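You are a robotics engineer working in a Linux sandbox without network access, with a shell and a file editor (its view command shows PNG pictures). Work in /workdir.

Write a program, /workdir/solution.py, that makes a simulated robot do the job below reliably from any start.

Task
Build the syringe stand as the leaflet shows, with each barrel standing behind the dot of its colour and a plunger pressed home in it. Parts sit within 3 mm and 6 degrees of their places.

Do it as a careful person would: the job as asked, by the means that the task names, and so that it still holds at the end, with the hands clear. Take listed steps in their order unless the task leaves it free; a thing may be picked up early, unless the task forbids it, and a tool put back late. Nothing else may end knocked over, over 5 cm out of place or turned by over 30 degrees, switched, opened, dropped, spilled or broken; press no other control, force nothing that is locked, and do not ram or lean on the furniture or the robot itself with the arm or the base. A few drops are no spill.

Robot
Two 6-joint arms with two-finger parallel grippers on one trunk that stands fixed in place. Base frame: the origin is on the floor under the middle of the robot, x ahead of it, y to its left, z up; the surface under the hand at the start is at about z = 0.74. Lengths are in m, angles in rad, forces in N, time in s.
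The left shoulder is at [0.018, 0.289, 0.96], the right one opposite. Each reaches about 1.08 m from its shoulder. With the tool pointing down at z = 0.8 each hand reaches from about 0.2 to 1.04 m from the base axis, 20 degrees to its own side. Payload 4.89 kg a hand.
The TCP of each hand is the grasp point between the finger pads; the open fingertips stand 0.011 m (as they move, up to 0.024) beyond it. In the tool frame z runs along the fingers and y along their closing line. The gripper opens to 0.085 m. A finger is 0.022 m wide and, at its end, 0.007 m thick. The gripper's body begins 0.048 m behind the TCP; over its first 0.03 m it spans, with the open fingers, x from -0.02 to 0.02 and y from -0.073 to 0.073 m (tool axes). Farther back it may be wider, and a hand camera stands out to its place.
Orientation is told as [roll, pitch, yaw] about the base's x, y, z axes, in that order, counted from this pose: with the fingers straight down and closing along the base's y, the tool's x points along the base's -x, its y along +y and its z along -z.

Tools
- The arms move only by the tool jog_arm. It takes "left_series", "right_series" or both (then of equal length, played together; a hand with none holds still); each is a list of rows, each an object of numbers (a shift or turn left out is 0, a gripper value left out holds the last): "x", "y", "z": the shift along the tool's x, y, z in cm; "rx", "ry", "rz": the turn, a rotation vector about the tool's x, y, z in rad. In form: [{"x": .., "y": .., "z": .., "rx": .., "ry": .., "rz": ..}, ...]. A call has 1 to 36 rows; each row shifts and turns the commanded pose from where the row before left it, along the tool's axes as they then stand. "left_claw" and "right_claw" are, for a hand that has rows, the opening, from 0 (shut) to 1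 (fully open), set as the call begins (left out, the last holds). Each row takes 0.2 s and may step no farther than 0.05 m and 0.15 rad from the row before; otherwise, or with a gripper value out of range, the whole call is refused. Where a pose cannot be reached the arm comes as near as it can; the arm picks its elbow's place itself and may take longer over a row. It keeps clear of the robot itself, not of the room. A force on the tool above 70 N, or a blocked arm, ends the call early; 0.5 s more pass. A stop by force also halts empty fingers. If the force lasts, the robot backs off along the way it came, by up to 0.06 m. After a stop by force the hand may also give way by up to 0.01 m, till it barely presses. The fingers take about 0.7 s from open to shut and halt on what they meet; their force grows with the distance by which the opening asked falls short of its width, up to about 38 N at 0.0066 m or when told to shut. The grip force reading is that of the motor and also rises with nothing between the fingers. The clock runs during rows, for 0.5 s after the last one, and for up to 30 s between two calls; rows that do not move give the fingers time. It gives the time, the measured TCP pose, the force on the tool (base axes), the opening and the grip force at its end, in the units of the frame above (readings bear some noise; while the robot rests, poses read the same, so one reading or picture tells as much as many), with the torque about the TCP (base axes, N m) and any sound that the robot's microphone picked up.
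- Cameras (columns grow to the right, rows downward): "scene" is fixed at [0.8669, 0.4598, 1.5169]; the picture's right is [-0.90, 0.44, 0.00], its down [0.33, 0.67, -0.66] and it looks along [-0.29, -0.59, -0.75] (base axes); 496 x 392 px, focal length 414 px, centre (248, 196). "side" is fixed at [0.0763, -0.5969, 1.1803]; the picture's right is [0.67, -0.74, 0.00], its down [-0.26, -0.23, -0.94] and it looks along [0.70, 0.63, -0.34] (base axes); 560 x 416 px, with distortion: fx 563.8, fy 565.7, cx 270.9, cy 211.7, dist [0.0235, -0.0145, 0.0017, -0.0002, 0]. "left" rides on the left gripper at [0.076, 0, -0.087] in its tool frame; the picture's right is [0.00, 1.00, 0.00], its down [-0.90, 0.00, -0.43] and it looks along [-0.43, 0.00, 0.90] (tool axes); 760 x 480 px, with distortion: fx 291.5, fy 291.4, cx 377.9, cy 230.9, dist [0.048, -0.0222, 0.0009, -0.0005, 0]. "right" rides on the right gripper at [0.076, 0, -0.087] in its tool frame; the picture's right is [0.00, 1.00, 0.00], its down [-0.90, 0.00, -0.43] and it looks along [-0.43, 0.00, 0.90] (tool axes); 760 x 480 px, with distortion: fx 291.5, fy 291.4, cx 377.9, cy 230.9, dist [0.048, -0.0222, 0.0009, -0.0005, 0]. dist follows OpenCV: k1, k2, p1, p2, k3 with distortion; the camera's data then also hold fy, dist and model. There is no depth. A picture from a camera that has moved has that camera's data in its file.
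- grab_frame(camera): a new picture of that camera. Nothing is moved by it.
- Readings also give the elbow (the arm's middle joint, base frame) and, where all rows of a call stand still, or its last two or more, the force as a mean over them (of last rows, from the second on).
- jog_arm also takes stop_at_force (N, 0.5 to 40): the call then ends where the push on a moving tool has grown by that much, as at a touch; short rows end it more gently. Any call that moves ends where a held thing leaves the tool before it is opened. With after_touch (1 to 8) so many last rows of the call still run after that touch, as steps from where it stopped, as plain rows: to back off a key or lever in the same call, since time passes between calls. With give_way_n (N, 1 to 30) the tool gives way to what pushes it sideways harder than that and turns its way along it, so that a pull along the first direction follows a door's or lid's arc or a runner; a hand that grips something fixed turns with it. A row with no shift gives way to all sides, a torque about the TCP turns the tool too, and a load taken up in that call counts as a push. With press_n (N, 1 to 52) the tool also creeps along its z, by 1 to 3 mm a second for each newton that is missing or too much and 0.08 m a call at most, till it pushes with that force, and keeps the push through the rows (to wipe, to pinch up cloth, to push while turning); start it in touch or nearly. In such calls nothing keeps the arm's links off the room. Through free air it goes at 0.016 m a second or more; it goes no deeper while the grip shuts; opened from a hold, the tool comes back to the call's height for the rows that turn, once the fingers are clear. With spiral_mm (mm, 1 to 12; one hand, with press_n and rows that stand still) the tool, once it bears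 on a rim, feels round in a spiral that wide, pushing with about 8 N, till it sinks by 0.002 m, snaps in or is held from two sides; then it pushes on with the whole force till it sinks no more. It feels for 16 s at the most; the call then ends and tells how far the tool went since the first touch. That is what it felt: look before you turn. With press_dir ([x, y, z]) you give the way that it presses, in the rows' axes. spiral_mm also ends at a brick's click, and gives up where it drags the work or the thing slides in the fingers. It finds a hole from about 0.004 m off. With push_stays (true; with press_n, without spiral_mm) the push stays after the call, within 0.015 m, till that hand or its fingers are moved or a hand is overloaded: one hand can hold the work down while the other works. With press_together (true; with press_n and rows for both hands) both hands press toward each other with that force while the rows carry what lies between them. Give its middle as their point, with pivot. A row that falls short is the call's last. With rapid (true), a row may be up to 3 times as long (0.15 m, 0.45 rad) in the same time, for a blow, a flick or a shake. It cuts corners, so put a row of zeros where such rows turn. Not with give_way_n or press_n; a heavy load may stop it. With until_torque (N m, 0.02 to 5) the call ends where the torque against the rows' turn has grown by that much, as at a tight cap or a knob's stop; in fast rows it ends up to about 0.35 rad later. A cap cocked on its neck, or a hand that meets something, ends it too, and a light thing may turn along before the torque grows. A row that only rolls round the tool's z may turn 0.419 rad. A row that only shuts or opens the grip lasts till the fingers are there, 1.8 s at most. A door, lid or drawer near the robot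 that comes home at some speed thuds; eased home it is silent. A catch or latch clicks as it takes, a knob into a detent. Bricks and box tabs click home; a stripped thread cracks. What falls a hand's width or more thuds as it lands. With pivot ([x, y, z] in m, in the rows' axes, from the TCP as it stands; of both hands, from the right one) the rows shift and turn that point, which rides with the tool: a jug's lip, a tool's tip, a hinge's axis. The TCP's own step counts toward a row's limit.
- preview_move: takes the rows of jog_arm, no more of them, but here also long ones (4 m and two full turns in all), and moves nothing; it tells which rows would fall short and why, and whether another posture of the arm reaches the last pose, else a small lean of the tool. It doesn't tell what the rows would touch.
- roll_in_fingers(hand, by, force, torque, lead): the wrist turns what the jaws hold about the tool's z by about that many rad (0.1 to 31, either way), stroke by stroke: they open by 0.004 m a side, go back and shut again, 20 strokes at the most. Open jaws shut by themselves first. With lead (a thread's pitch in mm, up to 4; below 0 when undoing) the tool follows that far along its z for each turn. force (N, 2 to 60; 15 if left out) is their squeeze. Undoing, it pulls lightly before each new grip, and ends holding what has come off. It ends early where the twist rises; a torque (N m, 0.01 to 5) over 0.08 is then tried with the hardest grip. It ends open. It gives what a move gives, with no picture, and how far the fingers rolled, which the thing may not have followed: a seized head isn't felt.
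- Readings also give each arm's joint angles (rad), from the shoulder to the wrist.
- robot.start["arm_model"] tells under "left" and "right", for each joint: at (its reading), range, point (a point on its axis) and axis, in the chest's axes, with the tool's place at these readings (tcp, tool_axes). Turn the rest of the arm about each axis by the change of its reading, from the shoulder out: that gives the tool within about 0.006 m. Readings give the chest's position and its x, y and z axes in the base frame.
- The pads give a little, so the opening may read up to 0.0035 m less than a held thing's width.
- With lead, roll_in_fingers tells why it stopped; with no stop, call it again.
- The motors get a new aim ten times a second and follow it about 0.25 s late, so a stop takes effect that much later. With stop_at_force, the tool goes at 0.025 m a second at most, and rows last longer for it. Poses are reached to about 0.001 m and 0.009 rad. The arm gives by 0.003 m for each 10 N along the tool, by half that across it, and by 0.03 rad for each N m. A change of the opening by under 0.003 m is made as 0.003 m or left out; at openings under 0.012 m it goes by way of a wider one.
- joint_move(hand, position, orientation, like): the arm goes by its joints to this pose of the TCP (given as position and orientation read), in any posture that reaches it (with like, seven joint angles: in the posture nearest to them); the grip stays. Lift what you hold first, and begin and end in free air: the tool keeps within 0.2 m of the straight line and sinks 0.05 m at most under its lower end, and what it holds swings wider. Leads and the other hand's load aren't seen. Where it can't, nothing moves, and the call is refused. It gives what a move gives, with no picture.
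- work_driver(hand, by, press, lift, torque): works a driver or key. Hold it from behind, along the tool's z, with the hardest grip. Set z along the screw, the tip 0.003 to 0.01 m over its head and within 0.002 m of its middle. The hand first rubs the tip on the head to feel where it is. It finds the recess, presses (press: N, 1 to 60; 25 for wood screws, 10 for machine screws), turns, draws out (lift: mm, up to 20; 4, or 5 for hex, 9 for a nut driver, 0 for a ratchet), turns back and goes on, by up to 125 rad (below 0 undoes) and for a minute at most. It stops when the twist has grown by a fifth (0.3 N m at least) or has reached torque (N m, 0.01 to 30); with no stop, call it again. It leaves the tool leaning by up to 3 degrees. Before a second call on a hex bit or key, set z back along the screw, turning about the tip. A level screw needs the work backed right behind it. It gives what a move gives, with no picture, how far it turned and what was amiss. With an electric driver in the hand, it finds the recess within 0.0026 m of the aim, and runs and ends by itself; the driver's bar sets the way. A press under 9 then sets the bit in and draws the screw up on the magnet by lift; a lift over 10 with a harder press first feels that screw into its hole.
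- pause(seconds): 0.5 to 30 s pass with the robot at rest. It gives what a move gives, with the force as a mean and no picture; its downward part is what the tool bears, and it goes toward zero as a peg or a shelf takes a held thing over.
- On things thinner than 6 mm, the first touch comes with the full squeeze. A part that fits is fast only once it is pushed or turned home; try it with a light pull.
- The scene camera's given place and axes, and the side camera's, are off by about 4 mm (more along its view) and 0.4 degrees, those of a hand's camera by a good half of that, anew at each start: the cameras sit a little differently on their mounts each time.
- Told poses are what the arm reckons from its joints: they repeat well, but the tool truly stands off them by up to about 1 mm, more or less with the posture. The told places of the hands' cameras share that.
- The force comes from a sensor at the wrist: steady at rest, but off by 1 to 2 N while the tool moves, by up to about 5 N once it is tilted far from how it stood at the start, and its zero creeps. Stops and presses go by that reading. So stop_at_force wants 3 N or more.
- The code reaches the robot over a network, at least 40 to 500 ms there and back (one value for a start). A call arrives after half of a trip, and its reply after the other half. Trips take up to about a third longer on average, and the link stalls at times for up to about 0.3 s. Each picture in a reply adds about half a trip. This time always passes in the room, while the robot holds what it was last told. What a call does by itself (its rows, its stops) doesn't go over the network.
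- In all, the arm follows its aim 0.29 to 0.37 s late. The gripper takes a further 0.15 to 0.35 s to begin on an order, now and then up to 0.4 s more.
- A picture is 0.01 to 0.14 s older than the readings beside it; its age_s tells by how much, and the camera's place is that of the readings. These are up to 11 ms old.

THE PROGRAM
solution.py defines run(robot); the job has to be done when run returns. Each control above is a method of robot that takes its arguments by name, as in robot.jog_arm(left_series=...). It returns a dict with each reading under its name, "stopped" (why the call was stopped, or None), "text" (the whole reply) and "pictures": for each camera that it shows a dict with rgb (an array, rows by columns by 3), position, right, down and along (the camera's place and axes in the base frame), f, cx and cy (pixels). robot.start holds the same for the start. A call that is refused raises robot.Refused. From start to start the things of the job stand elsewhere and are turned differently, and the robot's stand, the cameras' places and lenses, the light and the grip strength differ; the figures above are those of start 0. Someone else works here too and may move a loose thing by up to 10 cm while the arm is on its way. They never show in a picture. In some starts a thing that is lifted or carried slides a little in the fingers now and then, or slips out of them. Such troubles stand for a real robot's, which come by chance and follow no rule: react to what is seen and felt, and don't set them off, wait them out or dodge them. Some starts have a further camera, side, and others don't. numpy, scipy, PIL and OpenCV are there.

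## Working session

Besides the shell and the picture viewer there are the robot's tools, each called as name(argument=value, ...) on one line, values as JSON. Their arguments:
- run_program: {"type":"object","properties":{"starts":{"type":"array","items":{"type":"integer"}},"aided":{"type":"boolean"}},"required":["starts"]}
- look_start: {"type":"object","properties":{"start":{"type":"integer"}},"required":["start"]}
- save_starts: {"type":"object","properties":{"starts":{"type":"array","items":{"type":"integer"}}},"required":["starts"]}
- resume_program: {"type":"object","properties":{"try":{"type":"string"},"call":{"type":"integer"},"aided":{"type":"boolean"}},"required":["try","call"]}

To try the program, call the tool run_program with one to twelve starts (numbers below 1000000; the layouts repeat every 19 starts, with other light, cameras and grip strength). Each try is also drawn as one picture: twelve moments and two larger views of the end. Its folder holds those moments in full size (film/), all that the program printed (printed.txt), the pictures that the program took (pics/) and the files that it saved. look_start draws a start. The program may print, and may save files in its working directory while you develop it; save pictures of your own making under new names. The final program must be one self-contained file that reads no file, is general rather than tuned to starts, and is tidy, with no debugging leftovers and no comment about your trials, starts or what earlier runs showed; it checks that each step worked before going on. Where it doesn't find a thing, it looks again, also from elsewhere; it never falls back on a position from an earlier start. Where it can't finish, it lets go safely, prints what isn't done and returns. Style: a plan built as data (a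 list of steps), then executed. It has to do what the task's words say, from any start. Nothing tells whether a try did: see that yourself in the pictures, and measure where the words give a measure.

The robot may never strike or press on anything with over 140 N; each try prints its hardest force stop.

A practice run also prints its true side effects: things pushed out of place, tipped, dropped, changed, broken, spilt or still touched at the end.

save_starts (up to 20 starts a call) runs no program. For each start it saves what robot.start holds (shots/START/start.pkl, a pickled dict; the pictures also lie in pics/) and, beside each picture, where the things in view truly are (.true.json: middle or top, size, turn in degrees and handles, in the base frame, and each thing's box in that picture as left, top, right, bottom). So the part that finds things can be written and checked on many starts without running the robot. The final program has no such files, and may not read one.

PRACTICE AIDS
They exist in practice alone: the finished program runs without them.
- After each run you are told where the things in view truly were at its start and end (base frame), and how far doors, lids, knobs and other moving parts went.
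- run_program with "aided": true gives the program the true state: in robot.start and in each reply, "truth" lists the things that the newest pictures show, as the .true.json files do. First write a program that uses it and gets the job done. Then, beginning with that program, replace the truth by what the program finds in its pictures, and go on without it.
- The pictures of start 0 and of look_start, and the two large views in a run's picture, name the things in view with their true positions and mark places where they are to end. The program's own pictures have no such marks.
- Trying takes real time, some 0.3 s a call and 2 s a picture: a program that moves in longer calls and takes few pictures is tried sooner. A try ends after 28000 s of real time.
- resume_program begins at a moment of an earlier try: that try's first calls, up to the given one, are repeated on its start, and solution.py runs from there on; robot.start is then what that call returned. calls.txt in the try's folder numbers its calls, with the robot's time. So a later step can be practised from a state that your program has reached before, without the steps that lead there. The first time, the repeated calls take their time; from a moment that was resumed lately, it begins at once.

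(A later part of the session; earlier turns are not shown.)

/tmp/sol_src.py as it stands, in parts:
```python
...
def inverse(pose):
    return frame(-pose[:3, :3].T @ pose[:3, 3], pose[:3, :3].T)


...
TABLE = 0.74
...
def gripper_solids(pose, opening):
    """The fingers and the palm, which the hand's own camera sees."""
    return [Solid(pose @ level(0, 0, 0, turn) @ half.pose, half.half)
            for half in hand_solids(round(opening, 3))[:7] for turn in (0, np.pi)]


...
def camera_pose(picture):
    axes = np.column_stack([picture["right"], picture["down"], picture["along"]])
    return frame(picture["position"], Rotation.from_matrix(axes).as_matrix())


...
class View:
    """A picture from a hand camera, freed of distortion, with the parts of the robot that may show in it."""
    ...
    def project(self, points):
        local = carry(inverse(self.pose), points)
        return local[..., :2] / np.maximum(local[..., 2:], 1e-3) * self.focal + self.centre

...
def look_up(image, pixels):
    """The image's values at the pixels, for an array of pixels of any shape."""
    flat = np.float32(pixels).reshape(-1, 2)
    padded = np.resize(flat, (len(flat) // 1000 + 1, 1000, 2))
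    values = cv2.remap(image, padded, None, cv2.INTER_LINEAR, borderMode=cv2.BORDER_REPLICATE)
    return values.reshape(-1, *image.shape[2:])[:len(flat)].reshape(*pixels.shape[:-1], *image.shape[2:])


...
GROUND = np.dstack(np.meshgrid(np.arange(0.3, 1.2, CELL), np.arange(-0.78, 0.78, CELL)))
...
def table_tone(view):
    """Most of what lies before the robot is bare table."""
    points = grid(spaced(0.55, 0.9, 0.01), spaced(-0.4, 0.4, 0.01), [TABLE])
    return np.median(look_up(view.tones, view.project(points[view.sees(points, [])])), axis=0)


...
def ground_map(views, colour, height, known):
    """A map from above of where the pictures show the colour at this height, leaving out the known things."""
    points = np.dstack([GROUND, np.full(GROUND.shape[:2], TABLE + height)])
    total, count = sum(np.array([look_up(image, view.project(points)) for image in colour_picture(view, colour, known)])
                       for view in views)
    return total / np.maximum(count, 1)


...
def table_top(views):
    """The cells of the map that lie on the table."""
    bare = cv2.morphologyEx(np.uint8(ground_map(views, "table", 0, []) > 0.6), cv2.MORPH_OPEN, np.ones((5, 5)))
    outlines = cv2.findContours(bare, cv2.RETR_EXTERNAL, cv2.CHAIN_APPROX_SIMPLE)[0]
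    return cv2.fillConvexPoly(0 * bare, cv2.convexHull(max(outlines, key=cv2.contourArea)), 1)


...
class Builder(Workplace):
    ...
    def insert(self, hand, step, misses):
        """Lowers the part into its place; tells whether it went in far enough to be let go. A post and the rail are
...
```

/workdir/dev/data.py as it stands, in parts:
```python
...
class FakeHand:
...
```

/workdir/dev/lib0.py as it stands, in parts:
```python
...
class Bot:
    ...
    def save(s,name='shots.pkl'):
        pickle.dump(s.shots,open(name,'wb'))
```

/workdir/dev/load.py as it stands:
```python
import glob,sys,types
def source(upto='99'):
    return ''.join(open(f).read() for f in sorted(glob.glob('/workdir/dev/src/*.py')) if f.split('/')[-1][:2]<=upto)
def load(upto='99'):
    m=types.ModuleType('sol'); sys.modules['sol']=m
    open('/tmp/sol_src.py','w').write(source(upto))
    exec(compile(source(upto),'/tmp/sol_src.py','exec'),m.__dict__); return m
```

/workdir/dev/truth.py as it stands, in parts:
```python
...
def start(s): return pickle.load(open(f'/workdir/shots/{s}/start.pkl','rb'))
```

run_program(starts=[101,202,303,404,505,606], aided=false)

```text
start 101: the program ran to its end; ended at 959 s after 417 calls; force stops 0; side effects: none; picture: runs/029_start101/film.png
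truly, at the start (base frame, m): syringe stand base middle [0.668, -0.072, 0.758], turned 90.0 degrees; stand post middle [0.588, 0.169, 0.797], turned -103.0 degrees; stand post middle [0.6, -0.351, 0.797], turned -71.0 degrees; stand rail middle [0.509, -0.057, 0.757], turned -84.0 degrees; syringe barrel middle [0.659, -0.356, 0.805], turned 19.0 degrees; syringe barrel middle [0.695, 0.17, 0.805], turned -103.0 degrees; syringe barrel middle [0.689, -0.293, 0.805], turned -71.0 degrees; syringe barrel middle [0.635, 0.133, 0.805], turned -13.0 degrees; syringe plunger middle [0.706, -0.34, 0.794], turned -71.0 degrees; syringe plunger middle [0.684, 0.122, 0.794], turned -103.0 degrees; syringe plunger middle [0.642, -0.309, 0.794], turned -71.0 degrees; syringe plunger middle [0.646, 0.181, 0.794], turned -103.0 degrees; drying block middle [0.649, -0.334, 0.758], turned -71.0 degrees; drying block middle [0.639, 0.157, 0.758], turned -103.0 degrees; rail rest middle [0.509, -0.057, 0.746], turned -84.0 degrees
truly, at the end (base frame, m): syringe stand base middle [0.669, -0.072, 0.758], turned 90.0 degrees; stand post middle [0.659, 0.04, 0.797], turned -105.0 degrees; stand post middle [0.658, -0.184, 0.797], turned -76.0 degrees; stand rail middle [0.659, -0.072, 0.823], turned -90.0 degrees; syringe barrel middle [0.659, -0.141, 0.805], turned 89.0 degrees; syringe barrel middle [0.659, -0.095, 0.805], turned -90.0 degrees; syringe barrel middle [0.659, -0.049, 0.805], turned -94.0 degrees; syringe barrel middle [0.659, -0.003, 0.805], turned -89.0 degrees; syringe plunger middle [0.659, -0.141, 0.83], turned -52.0 degrees; syringe plunger middle [0.659, -0.003, 0.83], turned -106.0 degrees; syringe plunger middle [0.659, -0.095, 0.83], turned -71.0 degrees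; syringe plunger middle [0.659, -0.049, 0.83], turned -112.0 degrees; drying block middle [0.649, -0.334, 0.758], turned -71.0 degrees; drying block middle [0.639, 0.157, 0.758], turned -103.0 degrees
The stand is built.

start 202: the program ran to its end; ended at 1012 s after 410 calls; force stops 0; side effects: none; picture: runs/029_start202/film.png
truly, at the start (base frame, m): syringe stand base middle [0.921, 0.019, 0.758], turned -84.0 degrees; stand post middle [0.822, 0.278, 0.797], turned -97.0 degrees; stand post middle [0.819, -0.25, 0.797], turned -92.0 degrees; stand rail middle [0.767, -0.037, 0.757], turned -62.0 degrees; syringe barrel middle [0.872, -0.276, 0.805], turned -2.0 degrees; syringe barrel middle [0.928, 0.29, 0.805], turned -97.0 degrees; syringe barrel middle [0.923, -0.228, 0.805], turned -92.0 degrees; syringe barrel middle [0.872, 0.246, 0.805], turned -7.0 degrees; syringe plunger middle [0.922, -0.278, 0.794], turned -92.0 degrees; syringe plunger middle [0.922, 0.24, 0.794], turned -97.0 degrees; syringe plunger middle [0.873, -0.226, 0.794], turned -92.0 degrees; syringe plunger middle [0.879, 0.296, 0.794], turned -97.0 degrees; drying block middle [0.871, -0.251, 0.758], turned -92.0 degrees; rail rest middle [0.767, -0.037, 0.746], turned -62.0 degrees; drying block middle [0.874, 0.271, 0.758], turned -97.0 degrees
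truly, at the end (base frame, m): syringe stand base middle [0.921, 0.019, 0.758], turned -84.0 degrees; stand post middle [0.919, 0.132, 0.797], turned -99.0 degrees; stand post middle [0.942, -0.091, 0.797], turned -70.0 degrees; stand rail middle [0.931, 0.02, 0.823], turned -84.0 degrees; syringe barrel middle [0.923, 0.089, 0.805], turned -84.0 degrees; syringe barrel middle [0.928, 0.043, 0.805], turned -86.0 degrees; syringe barrel middle [0.933, -0.002, 0.805], turned -85.0 degrees; syringe barrel middle [0.938, -0.048, 0.805], turned -82.0 degrees; syringe plunger middle [0.938, -0.048, 0.83], turned -95.0 degrees; syringe plunger middle [0.923, 0.089, 0.83], turned -96.0 degrees; syringe plunger middle [0.933, -0.002, 0.83], turned -112.0 degrees; syringe plunger middle [0.928, 0.043, 0.83], turned -163.0 degrees
Setback while trying to build in the plunger: the plunger has slipped out.
The stand is built.

start 303: the program ran to its end; ended at 982 s after 406 calls; force stops 0; side effects: none; picture: runs/029_start303/film.png
truly, at the start (base frame, m): syringe stand base middle [0.745, -0.051, 0.758], turned 114.0 degrees; stand post middle [0.618, 0.24, 0.797], turned -111.0 degrees; stand post middle [0.65, -0.326, 0.797], turned -94.0 degrees; stand rail middle [0.567, -0.083, 0.757], turned -76.0 degrees; syringe barrel middle [0.702, -0.354, 0.805], turned -4.0 degrees; syringe barrel middle [0.724, 0.227, 0.805], turned -111.0 degrees; syringe barrel middle [0.756, -0.308, 0.805], turned -94.0 degrees; syringe barrel middle [0.659, 0.198, 0.805], turned -21.0 degrees; syringe plunger middle [0.752, -0.358, 0.794], turned -94.0 degrees; syringe plunger middle [0.706, 0.18, 0.794], turned -111.0 degrees; syringe plunger middle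 [0.706, -0.304, 0.794], turned -94.0 degrees; syringe plunger middle [0.677, 0.245, 0.794], turned -111.0 degrees; drying block middle [0.702, -0.329, 0.758], turned -94.0 degrees; rail rest middle [0.567, -0.083, 0.746], turned -76.0 degrees; drying block middle [0.666, 0.222, 0.758], turned -111.0 degrees; syringe leaflet middle [1.011, -0.084, 0.873], turned -79.0 degrees
truly, at the end (base frame, m): syringe stand base middle [0.745, -0.051, 0.758], turned 114.0 degrees; stand post middle [0.69, 0.048, 0.797], turned -111.0 degrees; stand post middle [0.781, -0.157, 0.797], turned -63.0 degrees; stand rail middle [0.736, -0.055, 0.823], turned -66.0 degrees; syringe barrel middle [0.763, -0.118, 0.805], turned -63.0 degrees; syringe barrel middle [0.745, -0.076, 0.805], turned -65.0 degrees; syringe barrel middle [0.726, -0.033, 0.805], turned -66.0 degrees; syringe barrel middle [0.707, 0.008, 0.805], turned -68.0 degrees; syringe plunger middle [0.763, -0.118, 0.83], turned -81.0 degrees; syringe plunger middle [0.707, 0.008, 0.83], turned -134.0 degrees; syringe plunger middle [0.745, -0.076, 0.83], turned -96.0 degrees; syringe plunger middle [0.726, -0.033, 0.83], turned -122.0 degrees; drying block middle [0.666, 0.222, 0.758], turned -111.0 degrees; drying block middle [0.702, -0.329, 0.758], turned -94.0 degrees
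The stand is built.

start 404: the program ran to its end; ended at 884 s after 387 calls; force stops 0; side effects: none; picture: runs/029_start404/film.png
truly, at the start (base frame, m): syringe stand base middle [0.705, 0.078, 0.758], turned -86.0 degrees; stand post middle [0.624, 0.308, 0.797], turned -78.0 degrees; stand post middle [0.694, -0.155, 0.797], turned -103.0 degrees; stand rail middle [0.593, 0.05, 0.757], turned -96.0 degrees; syringe barrel middle [0.741, -0.191, 0.805], turned -13.0 degrees; syringe barrel middle [0.72, 0.355, 0.805], turned -78.0 degrees; syringe barrel middle [0.801, -0.154, 0.805], turned -103.0 degrees; syringe barrel middle [0.682, 0.296, 0.805], turned 12.0 degrees; syringe plunger middle [0.79, -0.202, 0.794], turned -103.0 degrees; syringe plunger middle [0.731, 0.306, 0.794], turned -78.0 degrees; syringe plunger middle [0.753, -0.142, 0.794], turned -103.0 degrees; syringe plunger middle [0.671, 0.344, 0.794], turned -78.0 degrees; drying block middle [0.745, -0.166, 0.758], turned -103.0 degrees; drying block middle [0.674, 0.32, 0.758], turned -78.0 degrees; rail rest middle [0.593, 0.05, 0.746], turned -96.0 degrees; syringe leaflet middle [0.907, 0.204, 0.873], turned -85.0 degrees
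truly, at the end (base frame, m): syringe stand base middle [0.705, 0.077, 0.758], turned -86.0 degrees; stand post middle [0.708, 0.19, 0.797], turned -101.0 degrees; stand post middle [0.723, -0.034, 0.797], turned -116.0 degrees; stand rail middle [0.715, 0.078, 0.823], turned -86.0 degrees; syringe barrel middle [0.711, 0.147, 0.805], turned 95.0 degrees; syringe barrel middle [0.714, 0.101, 0.805], turned -86.0 degrees; syringe barrel middle [0.717, 0.055, 0.805], turned -89.0 degrees; syringe barrel middle [0.72, 0.009, 0.805], turned -85.0 degrees; syringe plunger middle [0.72, 0.009, 0.83], turned -116.0 degrees; syringe plunger middle [0.711, 0.147, 0.83], turned -55.0 degrees; syringe plunger middle [0.717, 0.055, 0.83], turned -116.0 degrees; syringe plunger middle [0.714, 0.101, 0.83], turned -102.0 degrees; drying block middle [0.674, 0.32, 0.758], turned -78.0 degrees
The stand is built.

start 505: the program ran to its end; ended at 853 s after 360 calls; force stops 0; side effects: none; picture: runs/029_start505/film.png
truly, at the start (base frame, m): syringe stand base middle [0.874, -0.035, 0.758], turned -89.0 degrees; stand post middle [0.784, 0.208, 0.797], turned -106.0 degrees; stand post middle [0.74, -0.257, 0.797], turned -112.0 degrees; stand rail middle [0.669, -0.004, 0.757], turned -75.0 degrees; syringe barrel middle [0.781, -0.3, 0.805], turned -22.0 degrees; syringe barrel middle [0.891, 0.205, 0.805], turned -106.0 degrees; syringe barrel middle [0.846, -0.273, 0.805], turned -112.0 degrees; syringe barrel middle [0.829, 0.17, 0.805], turned -16.0 degrees; syringe plunger middle [0.827, -0.319, 0.794], turned -112.0 degrees; syringe plunger middle [0.877, 0.156, 0.794], turned -106.0 degrees; syringe plunger middle [0.799, -0.254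, 0.794], turned -112.0 degrees; syringe plunger middle [0.842, 0.218, 0.794], turned -106.0 degrees; drying block middle [0.788, -0.277, 0.758], turned -112.0 degrees; rail rest middle [0.669, -0.004, 0.746], turned -75.0 degrees; drying block middle [0.834, 0.194, 0.758], turned -106.0 degrees
truly, at the end (base frame, m): syringe stand base middle [0.874, -0.035, 0.758], turned -89.0 degrees; stand post middle [0.882, 0.077, 0.797], turned -88.0 degrees; stand post middle [0.887, -0.147, 0.797], turned -119.0 degrees; stand rail middle [0.885, -0.035, 0.823], turned -89.0 degrees; syringe barrel middle [0.883, 0.035, 0.805], turned -89.0 degrees; syringe barrel middle [0.884, -0.012, 0.805], turned -88.0 degrees; syringe barrel middle [0.885, -0.057, 0.805], turned -89.0 degrees; syringe barrel middle [0.886, -0.103, 0.805], turned -89.0 degrees; syringe plunger middle [0.886, -0.103, 0.83], turned -115.0 degrees; syringe plunger middle [0.883, 0.035, 0.83], turned -111.0 degrees; syringe plunger middle [0.885, -0.057, 0.83], turned -96.0 degrees; syringe plunger middle [0.884, -0.012, 0.83], turned -101.0 degrees
The stand is built.

start 606: the program ran to its end; ended at 60 s after 24 calls; force stops 0; side effects: none; picture: runs/029_start606/film.png
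truly, at the start (base frame, m): syringe stand base middle [0.745, -0.131, 0.758], turned 68.0 degrees; stand post middle [0.694, 0.101, 0.797], turned -50.0 degrees; stand post middle [0.666, -0.351, 0.797], turned -104.0 degrees; stand rail middle [0.559, -0.123, 0.757], turned -101.0 degrees; syringe barrel middle [0.713, -0.388, 0.805], turned -14.0 degrees; syringe barrel middle [0.758, 0.187, 0.805], turned -50.0 degrees; syringe barrel middle [0.773, -0.352, 0.805], turned -104.0 degrees; syringe barrel middle [0.751, 0.116, 0.805], turned 40.0 degrees; syringe plunger middle [0.761, -0.4, 0.794], turned -104.0 degrees; syringe plunger middle [0.79, 0.148, 0.794], turned -50.0 degrees; syringe plunger middle [0.725, -0.34, 0.794], turned -104.0 degrees; syringe plunger middle [0.719, 0.155, 0.794], turned -50.0 degrees; drying block middle [0.717, -0.364, 0.758], turned -104.0 degrees; drying block middle [0.734, 0.134, 0.758], turned -50.0 degrees; rail rest middle [0.559, -0.123, 0.746], turned -101.0 degrees
truly, at the end (base frame, m): syringe stand base middle [0.745, -0.131, 0.758], turned 68.0 degrees; stand post middle [0.694, 0.101, 0.797], turned -50.0 degrees; stand post middle [0.666, -0.351, 0.797], turned -104.0 degrees; stand rail middle [0.559, -0.123, 0.757], turned -101.0 degrees; syringe barrel middle [0.713, -0.388, 0.805], turned -14.0 degrees; syringe barrel middle [0.758, 0.187, 0.805], turned -50.0 degrees; syringe barrel middle [0.773, -0.352, 0.805], turned -104.0 degrees; syringe barrel middle [0.751, 0.116, 0.805], turned 40.0 degrees; syringe plunger middle [0.761, -0.4, 0.794], turned -104.0 degrees; syringe plunger middle [0.79, 0.148, 0.794], turned -50.0 degrees; syringe plunger middle [0.725, -0.34, 0.794], turned -104.0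 degrees; syringe plunger middle [0.719, 0.155, 0.794], turned -50.0 degrees; rail rest middle [0.559, -0.123, 0.746], turned -101.0 degrees; drying block middle [0.717, -0.364, 0.758], turned -104.0 degrees
Setback while trying to find the parts: there is no free way for the right hand.
Setback while trying to find the parts: there is no free way for the right hand.
Setback while trying to find the parts: there is no free way for the right hand.
Setback while trying to find the parts: there is no free way for the right hand.
Nothing is done: the parts were not found.
```

```bash
cd /workdir/runs/029_start606; ls . pics; cut -c1-200 calls.txt
```

```text
.:
calls.txt
film
film.png
pics
printed.txt
solution.py

pics:
000_left.json
000_left.png
000_right.json
000_right.png
000_scene.json
000_scene.png
000_side.json
000_side.png
005_left.json
005_left.png
007_right.json
007_right.png
010_left.json
010_left.png
012_right.json
012_right.png
015_left.json
015_left.png
020_left.json
020_left.png
024_left.json
024_left.png
029_left.json
029_left.png
1 1.6 s jog_arm
2 3.1 s jog_arm
3 6.1 s jog_arm
4 6.2 s grab_frame
5 9.9 s jog_arm
6 10.0 s grab_frame
7 13.2 s jog_arm
8 13.4 s grab_frame
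9 16.6 s jog_arm
10 16.7 s grab_frame
11 44.1 s jog_arm
12 44.2 s grab_frame
13 45.9 s jog_arm
14 47.5 s jog_arm
15 50.5 s jog_arm
16 50.5 s grab_frame
17 52.2 s jog_arm
18 53.8 s jog_arm
19 55.4 s jog_arm
20 55.5 s grab_frame
21 57.2 s jog_arm
22 58.7 s jog_arm
23 60.3 s jog_arm
24 60.4 s grab_frame
```

View /workdir/runs/029_start606/film.png

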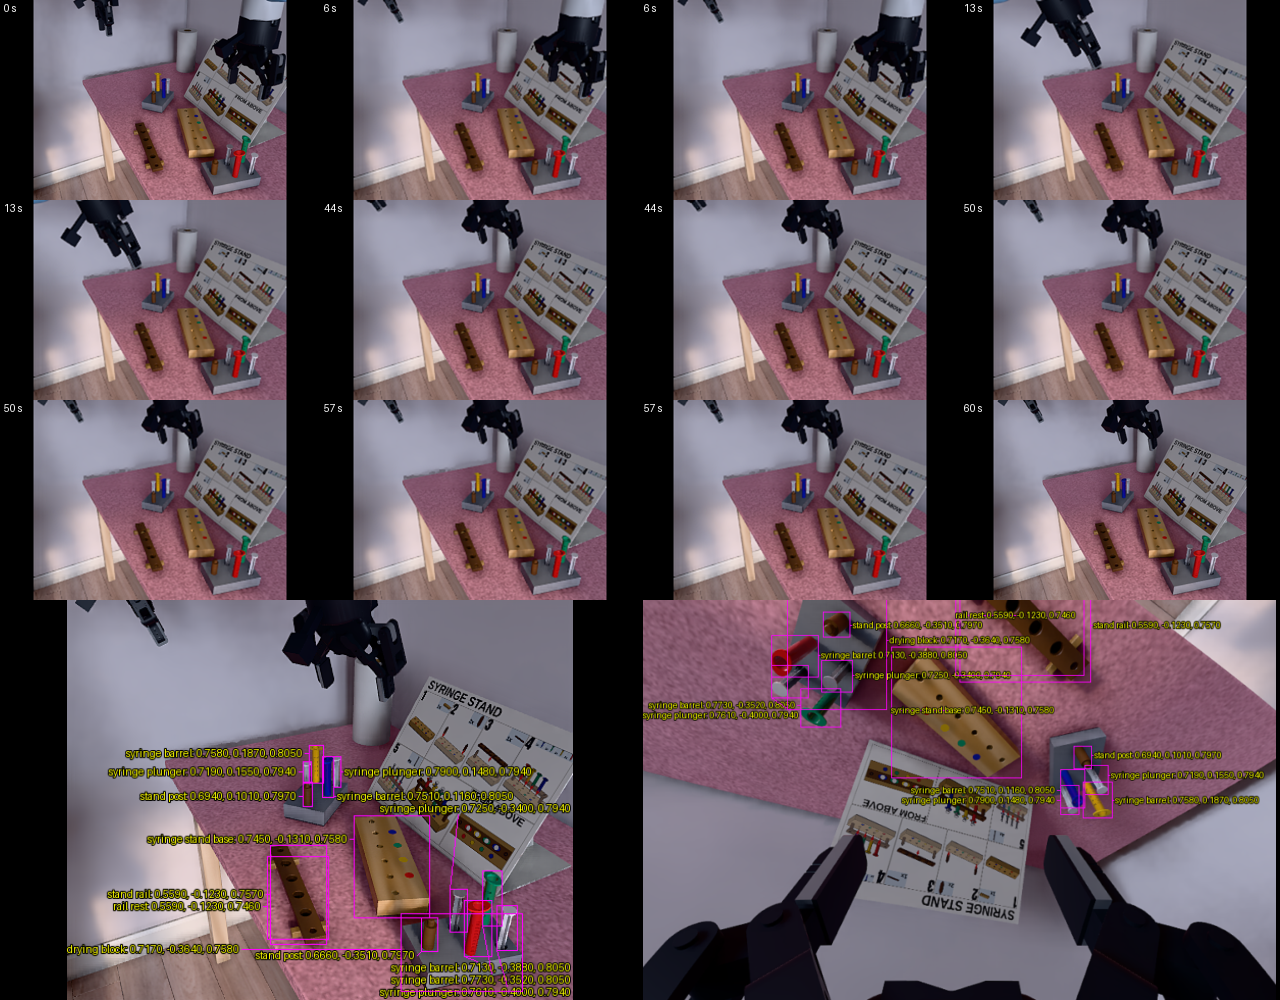

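save_starts(starts=[606])

```text
shots/606: start.pkl, pics/000_scene.true.json, pics/000_right.true.json, pics/000_left.true.json, pics/000_side.true.json
```

```bash
cd /workdir; ls shots | tr '\n' ' '; cat > /tmp/sheet.py <<'EOF'
import sys,os,numpy as np
from PIL import Image, ImageDraw
def sheet(items,out,w=248,h=196,cols=8):
    rows=(len(items)+cols-1)//cols
    S=Image.new('RGB',(w*cols,h*rows))
    for k,(n,p) in enumerate(items):
        im=Image.open(p).convert('RGB').resize((w,h)); ImageDraw.Draw(im).text((3,3),str(n),fill=(255,255,0)); S.paste(im,(k%cols*w,k//cols*h))
    S.save(out)
if __name__=='__main__':
    it=[(n,f'shots/{n}/pics/000_scene.png') for n in range(39) if os.path.exists(f'shots/{n}/pics/000_scene.png')]
    it+=[(n,f'runs/029_start{n}/pics/000_scene.png') for n in (101,202,303,404,505,606)]
    sheet(it,'view/a.png',220,174,9)
EOF
python /tmp/sheet.py
```

```text
0 1 10 11 12 13 14 15 16 17 18 19 2 20 21 22 23 24 25 26 27 28 29 3 30 31 32 33 34 35 36 37 38 4 5 6 606 7 8 9 
```

View /workdir/view/a.png

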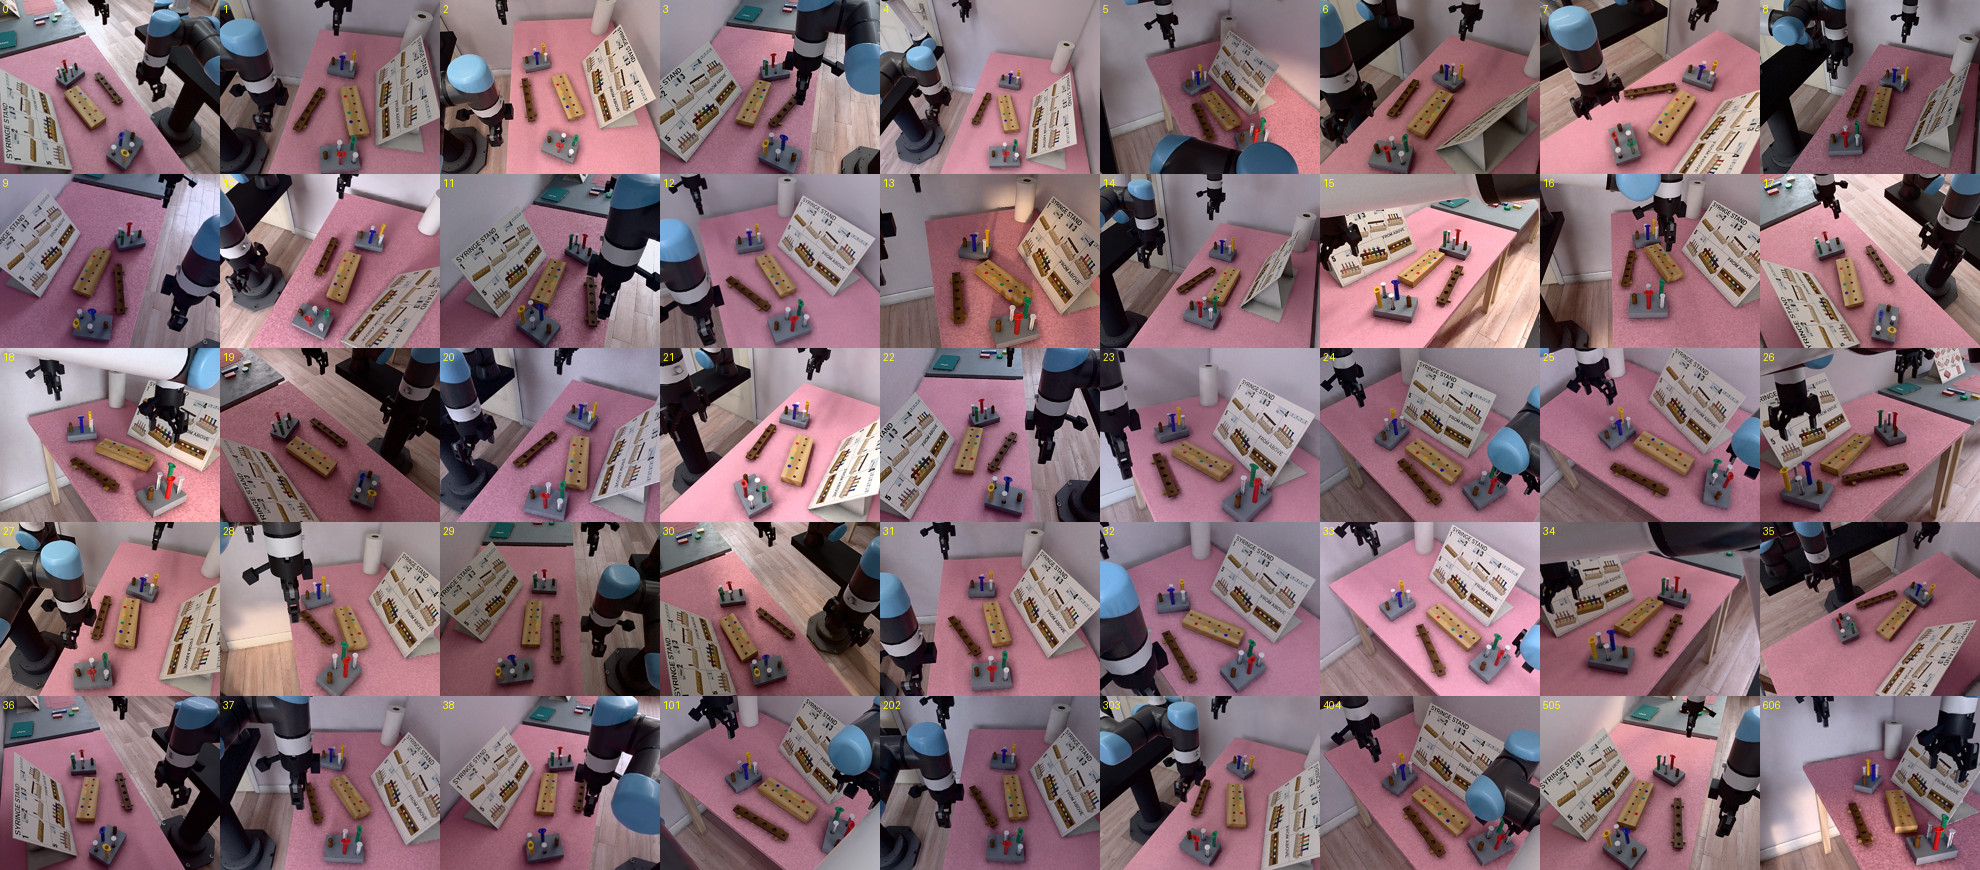

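```bash
cd /workdir; cat runs/029_start606/pics/005_left.json; echo; cat dev/data.py | head -70; python - <<'EOF'
import sys; sys.path.insert(0,'/tmp')
from sheet import sheet
sheet([(n,f'/workdir/runs/029_start606/pics/{n}.png') for n in('005_left','007_right','010_left','012_right','015_left','020_left')],'/workdir/view/a.png',633,400,3)
EOF
```

```text
{"position": [0.3586, 0.2541, 1.1814], "right": [0.1421, 0.9898, -0.0019], "down": [0.6703, -0.0949, 0.736], "along": [0.7283, -0.1057, -0.6769], "f": 291.5, "cx": 377.9, "cy": 230.9, "fy": 291.4, "dist": [0.048, -0.0222, 0.0009, -0.0005, 0], "model": "radial", "age_s": 0.048}
import sys,pickle,numpy as np,cv2; sys.path.insert(0,'/workdir/dev')
from load import load; from truth import truth,start; from shots import shots
import os
S=load(os.environ.get('UPTO','59')); globals().update({k:v for k,v in S.__dict__.items() if not k.startswith('__')})
class FakeHand:
    def __init__(s,st,side):
        s.side=side; s.pose=tool_pose(st[side+'_position'],st[side+'_orientation']); s.mount=inverse(s.pose)@camera_pose(st['pictures'][side]); s.mount_error=np.eye(4); s.arm_error=np.zeros(3); s.opening=.0853; s.load=None
def world(s):
    T=truth(s%19); th=[]
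    g=lambda n:[t for t in T if t['name']==n]
    b=g('syringe stand base')[0]; base=Thing('base',level(*b['centre'][:2],TABLE,b['yaw']*DEG))
    b=g('stand rail')[0]; rail=Thing('rail',level(*b['centre'][:2],TABLE+.012,b['yaw']*DEG)); th=[base,rail,Thing('rest',raised(rail.pose,-.012))]
    for p in g('stand post'):
        yaw=p['yaw']*DEG; blk=Thing('block',level(*p['centre'][:2],TABLE,yaw)@frame((0,.052,0))); th.append(blk)
        cols=iter(('blue','yellow') if p['centre'][1]>0 else ('red','green'))
        for k,x,y,z,t in BLOCK_SLOTS: th.append(Thing(k,level(x,y,z,t),blk,next(cols) if k=='barrel' else ''))
    for b in g('syringe leaflet'): th.append(Thing('leaflet',level(*b['centre'][:2],TABLE,b['yaw']*DEG)@frame((0,-.0965,0))))
    return th
def start_views(s):
    st=start(s); H=[FakeHand(st,side) for side in('left','right')]; V=[View(st['pictures'][h.side],h,gripper_solids(h.pose,.0853)) for h in H]
    for v in V: v.hand.table_tone=table_tone(v)
    return V
def run_views(run):
    s=int(run.split('start')[1]); st=start(s if s<39 else s%19); H={side:FakeHand(st,side) for side in('left','right')}; out=[]
    for sh in shots(run):
        h=H[sh['side']]; h.opening=sh['opening']; v=View(sh['pic'],h,sh.get('solids') or gripper_solids(sh['tool'],sh['opening'])); v.shot=sh; out.append(v)
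        if not hasattr(h,'table_tone'): h.table_tone=table_tone(v)
    return out,H
def shot_things(v):
    th=[Thing(k,p,None,c) for k,c,p,h in v.shot['things']]
    for t,(k,c,p,h) in zip(th,v.shot['things']):
        if h=='hand': v.hand.pose=v.shot['tool']; t.put(p,v.hand)
    for t,(k,c,p,h) in zip(th,v.shot['things']):
        if h is not None and h!='hand': t.put(p,th[h])
    return th
def draw(v,group,scene,z=2,crop=True):
    im=cv2.resize(v.rgb.clip(0,255).astype(np.uint8),None,fx=z,fy=z,interpolation=cv2.INTER_CUBIC)
    off=np.arange(-2,2.1,.5); p,sl,ch,co=edge_samples(v,group,scene,off); f,c=nearest_edges(ch,co,off); px=v.project(p)
    for (x,y),ff,cc in zip(px,f,c):
        cv2.circle(im,(int(((x+.5)*z-.5)*16),int(((y+.5)*z-.5)*16)),12,(0,255,0) if abs(ff)<1 and cc>CLEAR_EDGE/2 else (255,255,0) if cc<=CLEAR_EDGE/2 else (255,0,0),-1,cv2.LINE_AA,4)
    if crop and len(px):
        a=(px.min(0)-12).clip(0).astype(int)*z; b=(px.max(0)+12).astype(int)*z; im=im[a[1]:b[1],a[0]:b[0]]
    return im
def sheet(ims,name='a',W=1600):
    rows=[[]]
    for im in ims:
        if sum(i.shape[1] for i in rows[-1])+im.shape[1]>W and rows[-1]: rows.append([])
        rows[-1].append(im[:,:W])
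    out=[]
    for r in rows:
        h=max(i.shape[0] for i in r); x=np.hstack([np.pad(i,((0,h-i.shape[0]),(0,0),(0,0))) for i in r]); out.append(np.pad(x,((0,0),(0,W-x.shape[1]),(0,0))))
    cv2.imwrite(f'/workdir/view/{name}.png',np.vstack(out)[...,::-1])
def LEVEL(mm,deg,z=.001): return np.array([mm/1e3,mm/1e3,z,0,0,deg*DEG])
def calibrated(run):
    V,H=run_views(run)
    for side in H:
        vs=[v for v in V if v.shot['tag']=='calib' and v.hand.side==side]; th=shot_things(vs[0]); b=th[0]; p0=b.pose
        q=fit(vs,[b],th,b.pose,LEVEL(3,1,.0007),calibrate=True); H[side].report=(q,np.round((b.pose-p0)[:3,3]*1e3,1),round((yaw_of(b.pose)-yaw_of(p0))/DEG,2))
    return V,H
def twist(P): return np.r_[P[:3,3]*1e3,Rotation.from_matrix(P[:3,:3]).as_rotvec()/DEG]

# ---- new format (runs >= 015)
def new_views(run):
    s=int(run.split('start')[1]); st=start(s%19); out=[]
    for sh in shots(run):
        h=FakeHand(st,sh['side']); h.opening=sh['opening']; h.pose=sh['tool']; h.mount_error=sh['mount_error']; h.table_tone=sh['table_tone']
        v=View(sh['pic'],h,[Solid(p,hf,r) for p,hf,r in sh['solids']]); v.shot=sh; out.append(v)
    return out
def new_things(v,hands):
    th=[Thing(k,p,None,c) for k,c,p,h in v.shot['things']]
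```

View /workdir/view/a.png

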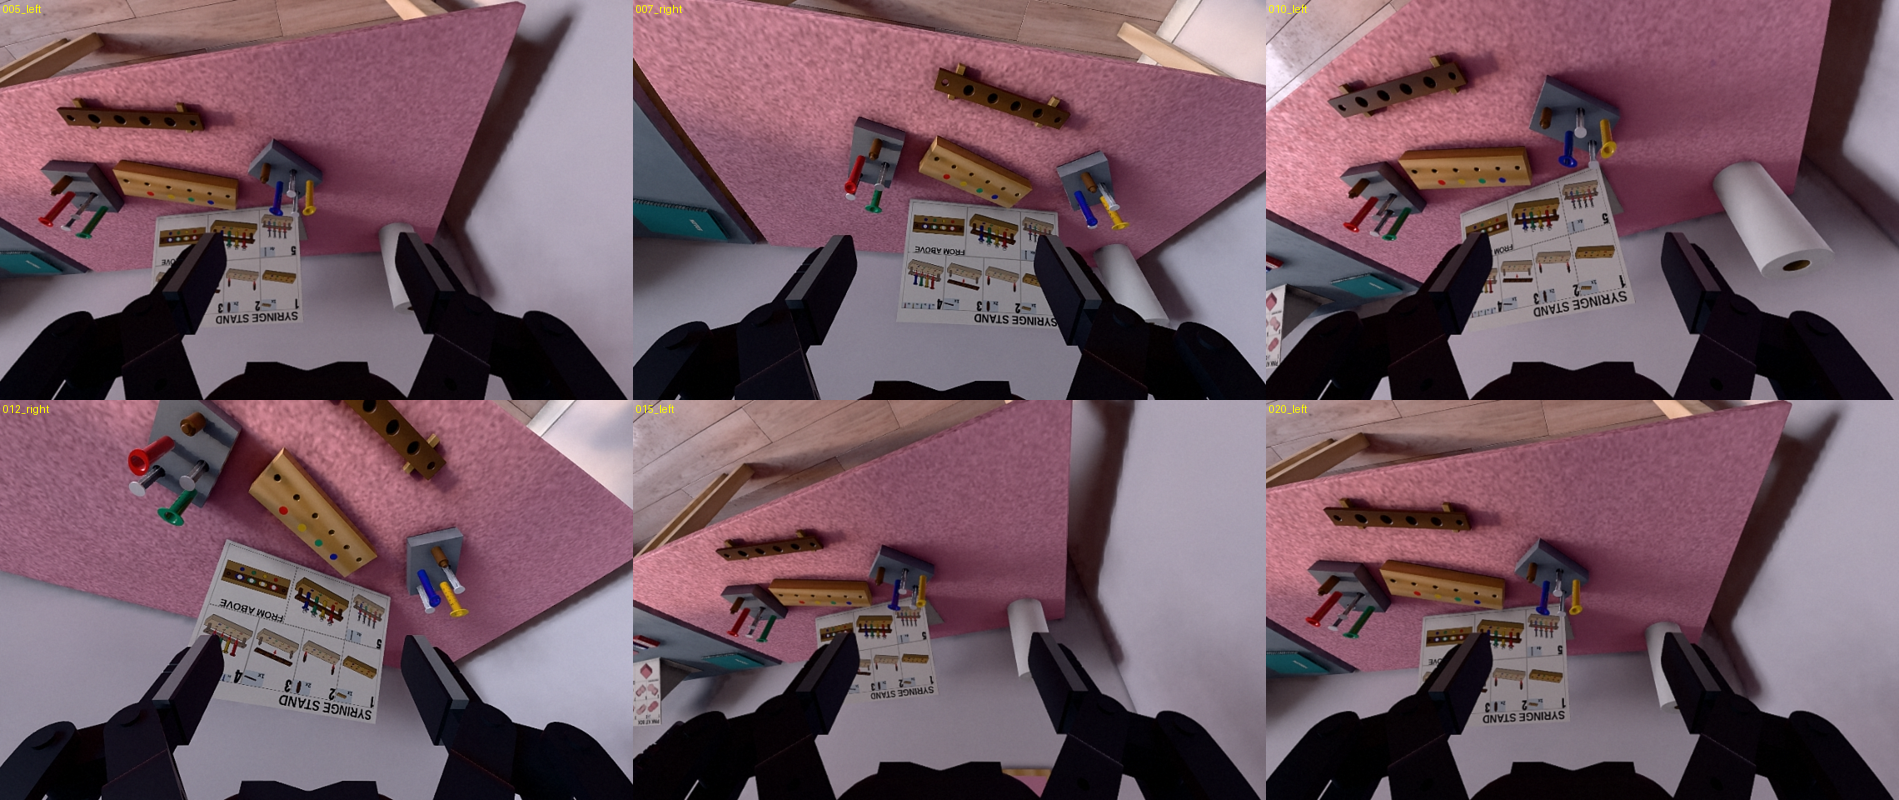

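```bash
cd /workdir; cat dev/load.py dev/truth.py; cat > dev/t_606.py <<'EOF'
from data import *
import json
from PIL import Image
def pic(path):
    d=json.load(open(path+'.json')); d['rgb']=np.array(Image.open(path+'.png').convert('RGB')); return d
def plain_views(run,names,st):
    H={s:FakeHand(st,s) for s in('left','right')}; V=[]
    for n in names:
        h=H[n.split('_')[1]]; p=pic(f'/workdir/runs/{run}/pics/{n}'); h.pose=camera_pose(p)@inverse(h.mount)
        v=View(p,h,gripper_solids(h.pose,.0853)); V.append(v)
        if not hasattr(h,'table_tone'): h.table_tone=table_tone(v)
    return V
if __name__=='__main__':
    st=pickle.load(open('/workdir/shots/606/start.pkl','rb'))
    V=plain_views('029_start606',['005_left','007_right','010_left','012_right'],st)
    print([np.round(v.hand.table_tone,2) for v in V[:2]])
    area=table_top(V); print(GROUND[area>0].min(0),GROUND[area>0].max(0))
    g=ground_map(V,'table',0,[])
    pts=np.dstack([GROUND,np.full(GROUND.shape[:2],TABLE)])
    ims=[np.dstack([g*255,g*255,area*128]).astype(np.uint8)]
    for v in V[:2]:
        t=look_up(v.tones,v.project(pts))-v.hand.table_tone
        ims+=[np.dstack([(128+t[...,k]*500).clip(0,255)]*3).astype(np.uint8) for k in(0,1)]
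    sheet(ims)
EOF
cd dev; python t_606.py
```

```text
import glob,sys,types
def source(upto='99'):
    return ''.join(open(f).read() for f in sorted(glob.glob('/workdir/dev/src/*.py')) if f.split('/')[-1][:2]<=upto)
def load(upto='99'):
    m=types.ModuleType('sol'); sys.modules['sol']=m
    open('/tmp/sol_src.py','w').write(source(upto))
    exec(compile(source(upto),'/tmp/sol_src.py','exec'),m.__dict__); return m
import json,glob,pickle,numpy as np
def truth(s):
    th={}
    for f in glob.glob(f'/workdir/shots/{s}/pics/*.true.json'):
        for t in json.load(open(f))['things']: th[(t['name'],tuple(t['centre']))]=t
    return list(th.values())
def start(s): return pickle.load(open(f'/workdir/shots/{s}/start.pkl','rb'))
[array([0.49, 0.18, 4.57], dtype=float32), array([0.45, 0.17, 4.54], dtype=float32)]
[ 0.474 -0.153] [1.047 0.564]
```

View /workdir/view/a.png

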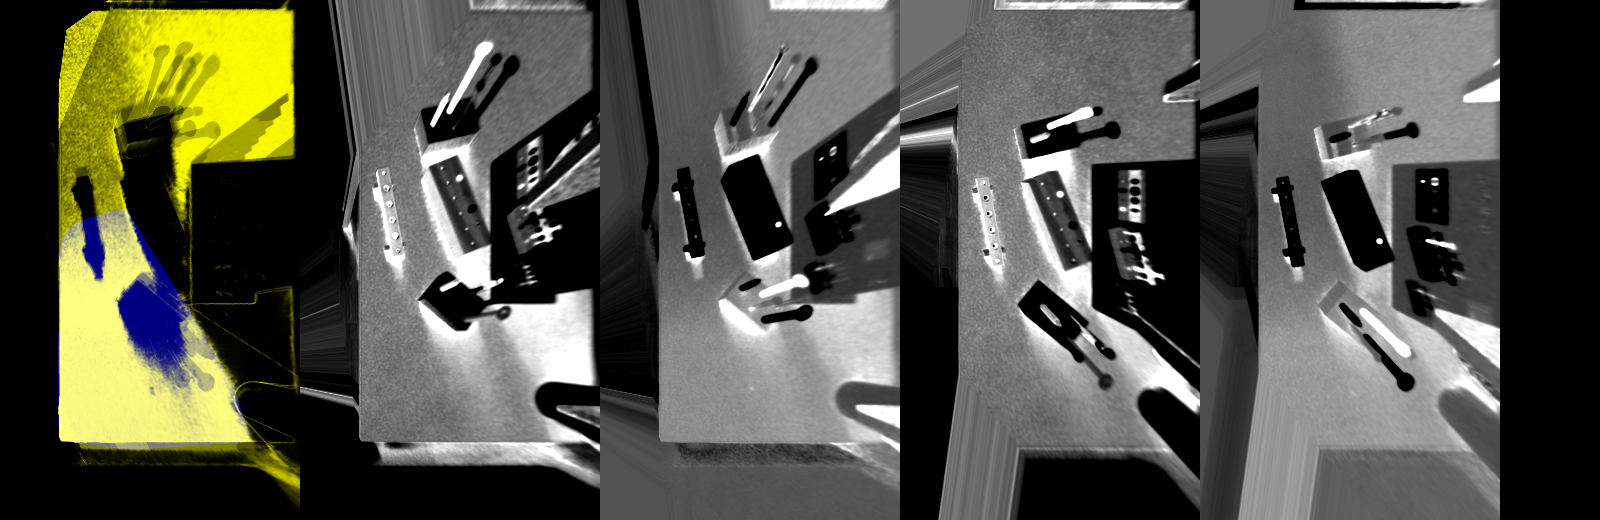

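save_starts(starts=[1000,1001,1002,1003,1004,1005,1006,1007,1008,1009,1010,1011,1012,1013,1014,1015,1016,1017,1018,1019])

```text
shots/1000: start.pkl, pics/000_scene.true.json, pics/000_right.true.json, pics/000_left.true.json, pics/000_side.true.json
shots/1001: start.pkl, pics/000_scene.true.json, pics/000_right.true.json, pics/000_left.true.json, pics/000_side.true.json
shots/1002: start.pkl, pics/000_scene.true.json, pics/000_right.true.json, pics/000_left.true.json, pics/000_side.true.json
shots/1003: start.pkl, pics/000_scene.true.json, pics/000_right.true.json, pics/000_left.true.json, pics/000_side.true.json
shots/1004: start.pkl, pics/000_scene.true.json, pics/000_right.true.json, pics/000_left.true.json, pics/000_side.true.json
shots/1005: start.pkl, pics/000_scene.true.json, pics/000_right.true.json, pics/000_left.true.json, pics/000_side.true.json
shots/1006: start.pkl, pics/000_scene.true.json, pics/000_right.true.json, pics/000_left.true.json, pics/000_side.true.json
shots/1007: start.pkl, pics/000_scene.true.json, pics/000_right.true.json, pics/000_left.true.json, pics/000_side.true.json
shots/1008: start.pkl, pics/000_scene.true.json, pics/000_right.true.json, pics/000_left.true.json, pics/000_side.true.json
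shots/1009: start.pkl, pics/000_scene.true.json, pics/000_right.true.json, pics/000_left.true.json, pics/000_side.true.json
shots/1010: start.pkl, pics/000_scene.true.json, pics/000_right.true.json, pics/000_left.true.json, pics/000_side.true.json
shots/1011: start.pkl, pics/000_scene.true.json, pics/000_right.true.json, pics/000_left.true.json, pics/000_side.true.json
shots/1012: start.pkl, pics/000_scene.true.json, pics/000_right.true.json, pics/000_left.true.json, pics/000_side.true.json
shots/1013: start.pkl, pics/000_scene.true.json, pics/000_right.true.json, pics/000_left.true.json, pics/000_side.true.json
shots/1014: start.pkl, pics/000_scene.true.json, pics/000_right.true.json, pics/000_left.true.json, pics/000_side.true.json
shots/1015: start.pkl, pics/000_scene.true.json, pics/000_right.true.json, pics/000_left.true.json, pics/000_side.true.json
shots/1016: start.pkl, pics/000_scene.true.json, pics/000_right.true.json, pics/000_left.true.json, pics/000_side.true.json
shots/1017: start.pkl, pics/000_scene.true.json, pics/000_right.true.json, pics/000_left.true.json, pics/000_side.true.json
shots/1018: start.pkl, pics/000_scene.true.json, pics/000_right.true.json, pics/000_left.true.json, pics/000_side.true.json
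shots/1019: start.pkl, pics/000_scene.true.json, pics/000_right.true.json, pics/000_left.true.json, pics/000_side.true.json
```

```bash
cd /workdir
cat dev/t_col.py; cat dev/t_over.py
```

```text
from data import *
rng=np.random.default_rng(0); stats={}
def add(v,th):
    sol=solids_of(th); L=np.log(cv2.GaussianBlur(v.rgb,(0,0),1).clip(0)+6)
    F=np.dstack([L[...,0]-L[...,1],L[...,2]-L[...,1],L.mean(2)])
    P=np.c_[rng.uniform(.52,.92,600),rng.uniform(-.4,.4,600),np.full(600,TABLE)]; ok=v.sees(P,sol)
    if ok.sum()<30: return
    tab=np.median(look_up(F,v.project(P[ok])),0); stats.setdefault('TABLE',[]).append(tab[None]); stats.setdefault('table',[]).append(look_up(F,v.project(P[ok]))-tab)
    px=np.c_[rng.uniform(5,755,6000),rng.uniform(5,475,6000)]; rays=np.c_[(px-v.centre)/v.focal,np.ones(len(px))]@v.pose[:3,:3].T
    allhit=np.minimum(first_hit(v.eye,rays,sol,.001),first_hit(v.eye,rays,v.gripper,.003)); tz=(TABLE-v.eye[2])/rays[:,2]
    for t in th:
        h=first_hit(v.eye,rays,placed_solids(t.kind,t.pose),-.002 if t.kind!='leaflet' else 0); others=np.minimum(first_hit(v.eye,rays,solids_of([u for u in th if u is not t]),.002),first_hit(v.eye,rays,v.gripper,.003))
        ok=(h<others)&((h<tz)|(tz<0))
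        if ok.sum(): stats.setdefault(t.colour or t.kind,[]).append(look_up(F,px[ok])-tab)
for s in range(39):
    th=world(s)
    for v in start_views(s): add(v,th)
for s in range(4):
    V,H=run_views(f'011_start{s}')
    for v in V[2::4]: add(v,[t for t in shot_things(v) if t.pose[2,3]>.5])
for k,a in stats.items():
    med=np.array([np.median(x,0) for x in a if len(x)>3 or k=='TABLE']); a=np.vstack(a)
    f=lambda q:' '.join('%5.2f'%x for x in q)
    print('%-8s'%k,len(a),'|'.join(f(np.percentile(a[:,i],(3,15,50,85,97))) for i in range(3)),' med sd',f(med.std(0)))
# t_over.py run... : for each take_stock with a lost part, the lines found in the overview pictures vs the truth
import os,time,re; os.environ['UPTO']='99'
from data import *
import data
for run in sys.argv[1:]:
    sh=data._shots(run); area=None; log=open(f'/workdir/runs/{run}/log.txt').read().split('\n'); done=set()
    first=[s['call'] for s in sh[:4]]; area=table_top(at(run,first)[0]); area=cv2.erode(area,np.ones((13,13)))
    area*=np.maximum(within(1.06,np.array([.018,.289])),within(1.06,np.array([.018,-.289])))
    for i,l in enumerate(log):
        if 'take_stock' not in l: continue
        c0=int(l[6:].split()[0]); nxt=[m for m in log[i:] if 'sought' in m or '==' in m]
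        if not nxt or 'sought' not in nxt[0]: continue
        name=re.search(r'sought (.*?) (err|LOST)',nxt[0]).group(1)
        calls=[s['call'] for s in sh if s['call']>c0 and 'overview' in s['tag']][:4]; V,th=at(run,calls)
        T=[u for s in sh if c0<s['call']<c0+60 for u in s['truth'] if name.split()[-1] in u['name'] and 'rest' not in u['name'] and min([np.linalg.norm(t.middle-u['centre']) for t in th if t.kind==name.split()[-1]]+[9])>.012]
        if not T: print(run,c0,name,'no truth'); continue
        u=T[0]; key=(name,*np.round(u['centre'],2))
        if key in done: continue
        done.add(key); part=Thing(name.split()[-1],np.eye(4),colour=name.split()[0] if ' ' in name else ''); t=time.time()
        R=list(likely_lines(V,part,th,area)); best=max(R,key=lambda r:r[0])
        print(run,c0,name,u['centre'],u['tilt'],'|',*['%.2f d%.0f'%(c,1e3*np.linalg.norm(m-u['centre'])) for c,m,d in R],'OK' if np.linalg.norm(best[1]-u['centre'])<.035 else 'WRONG '+str(np.round(best[1],3)),'%.1fs'%(time.time()-t),flush=True)
```

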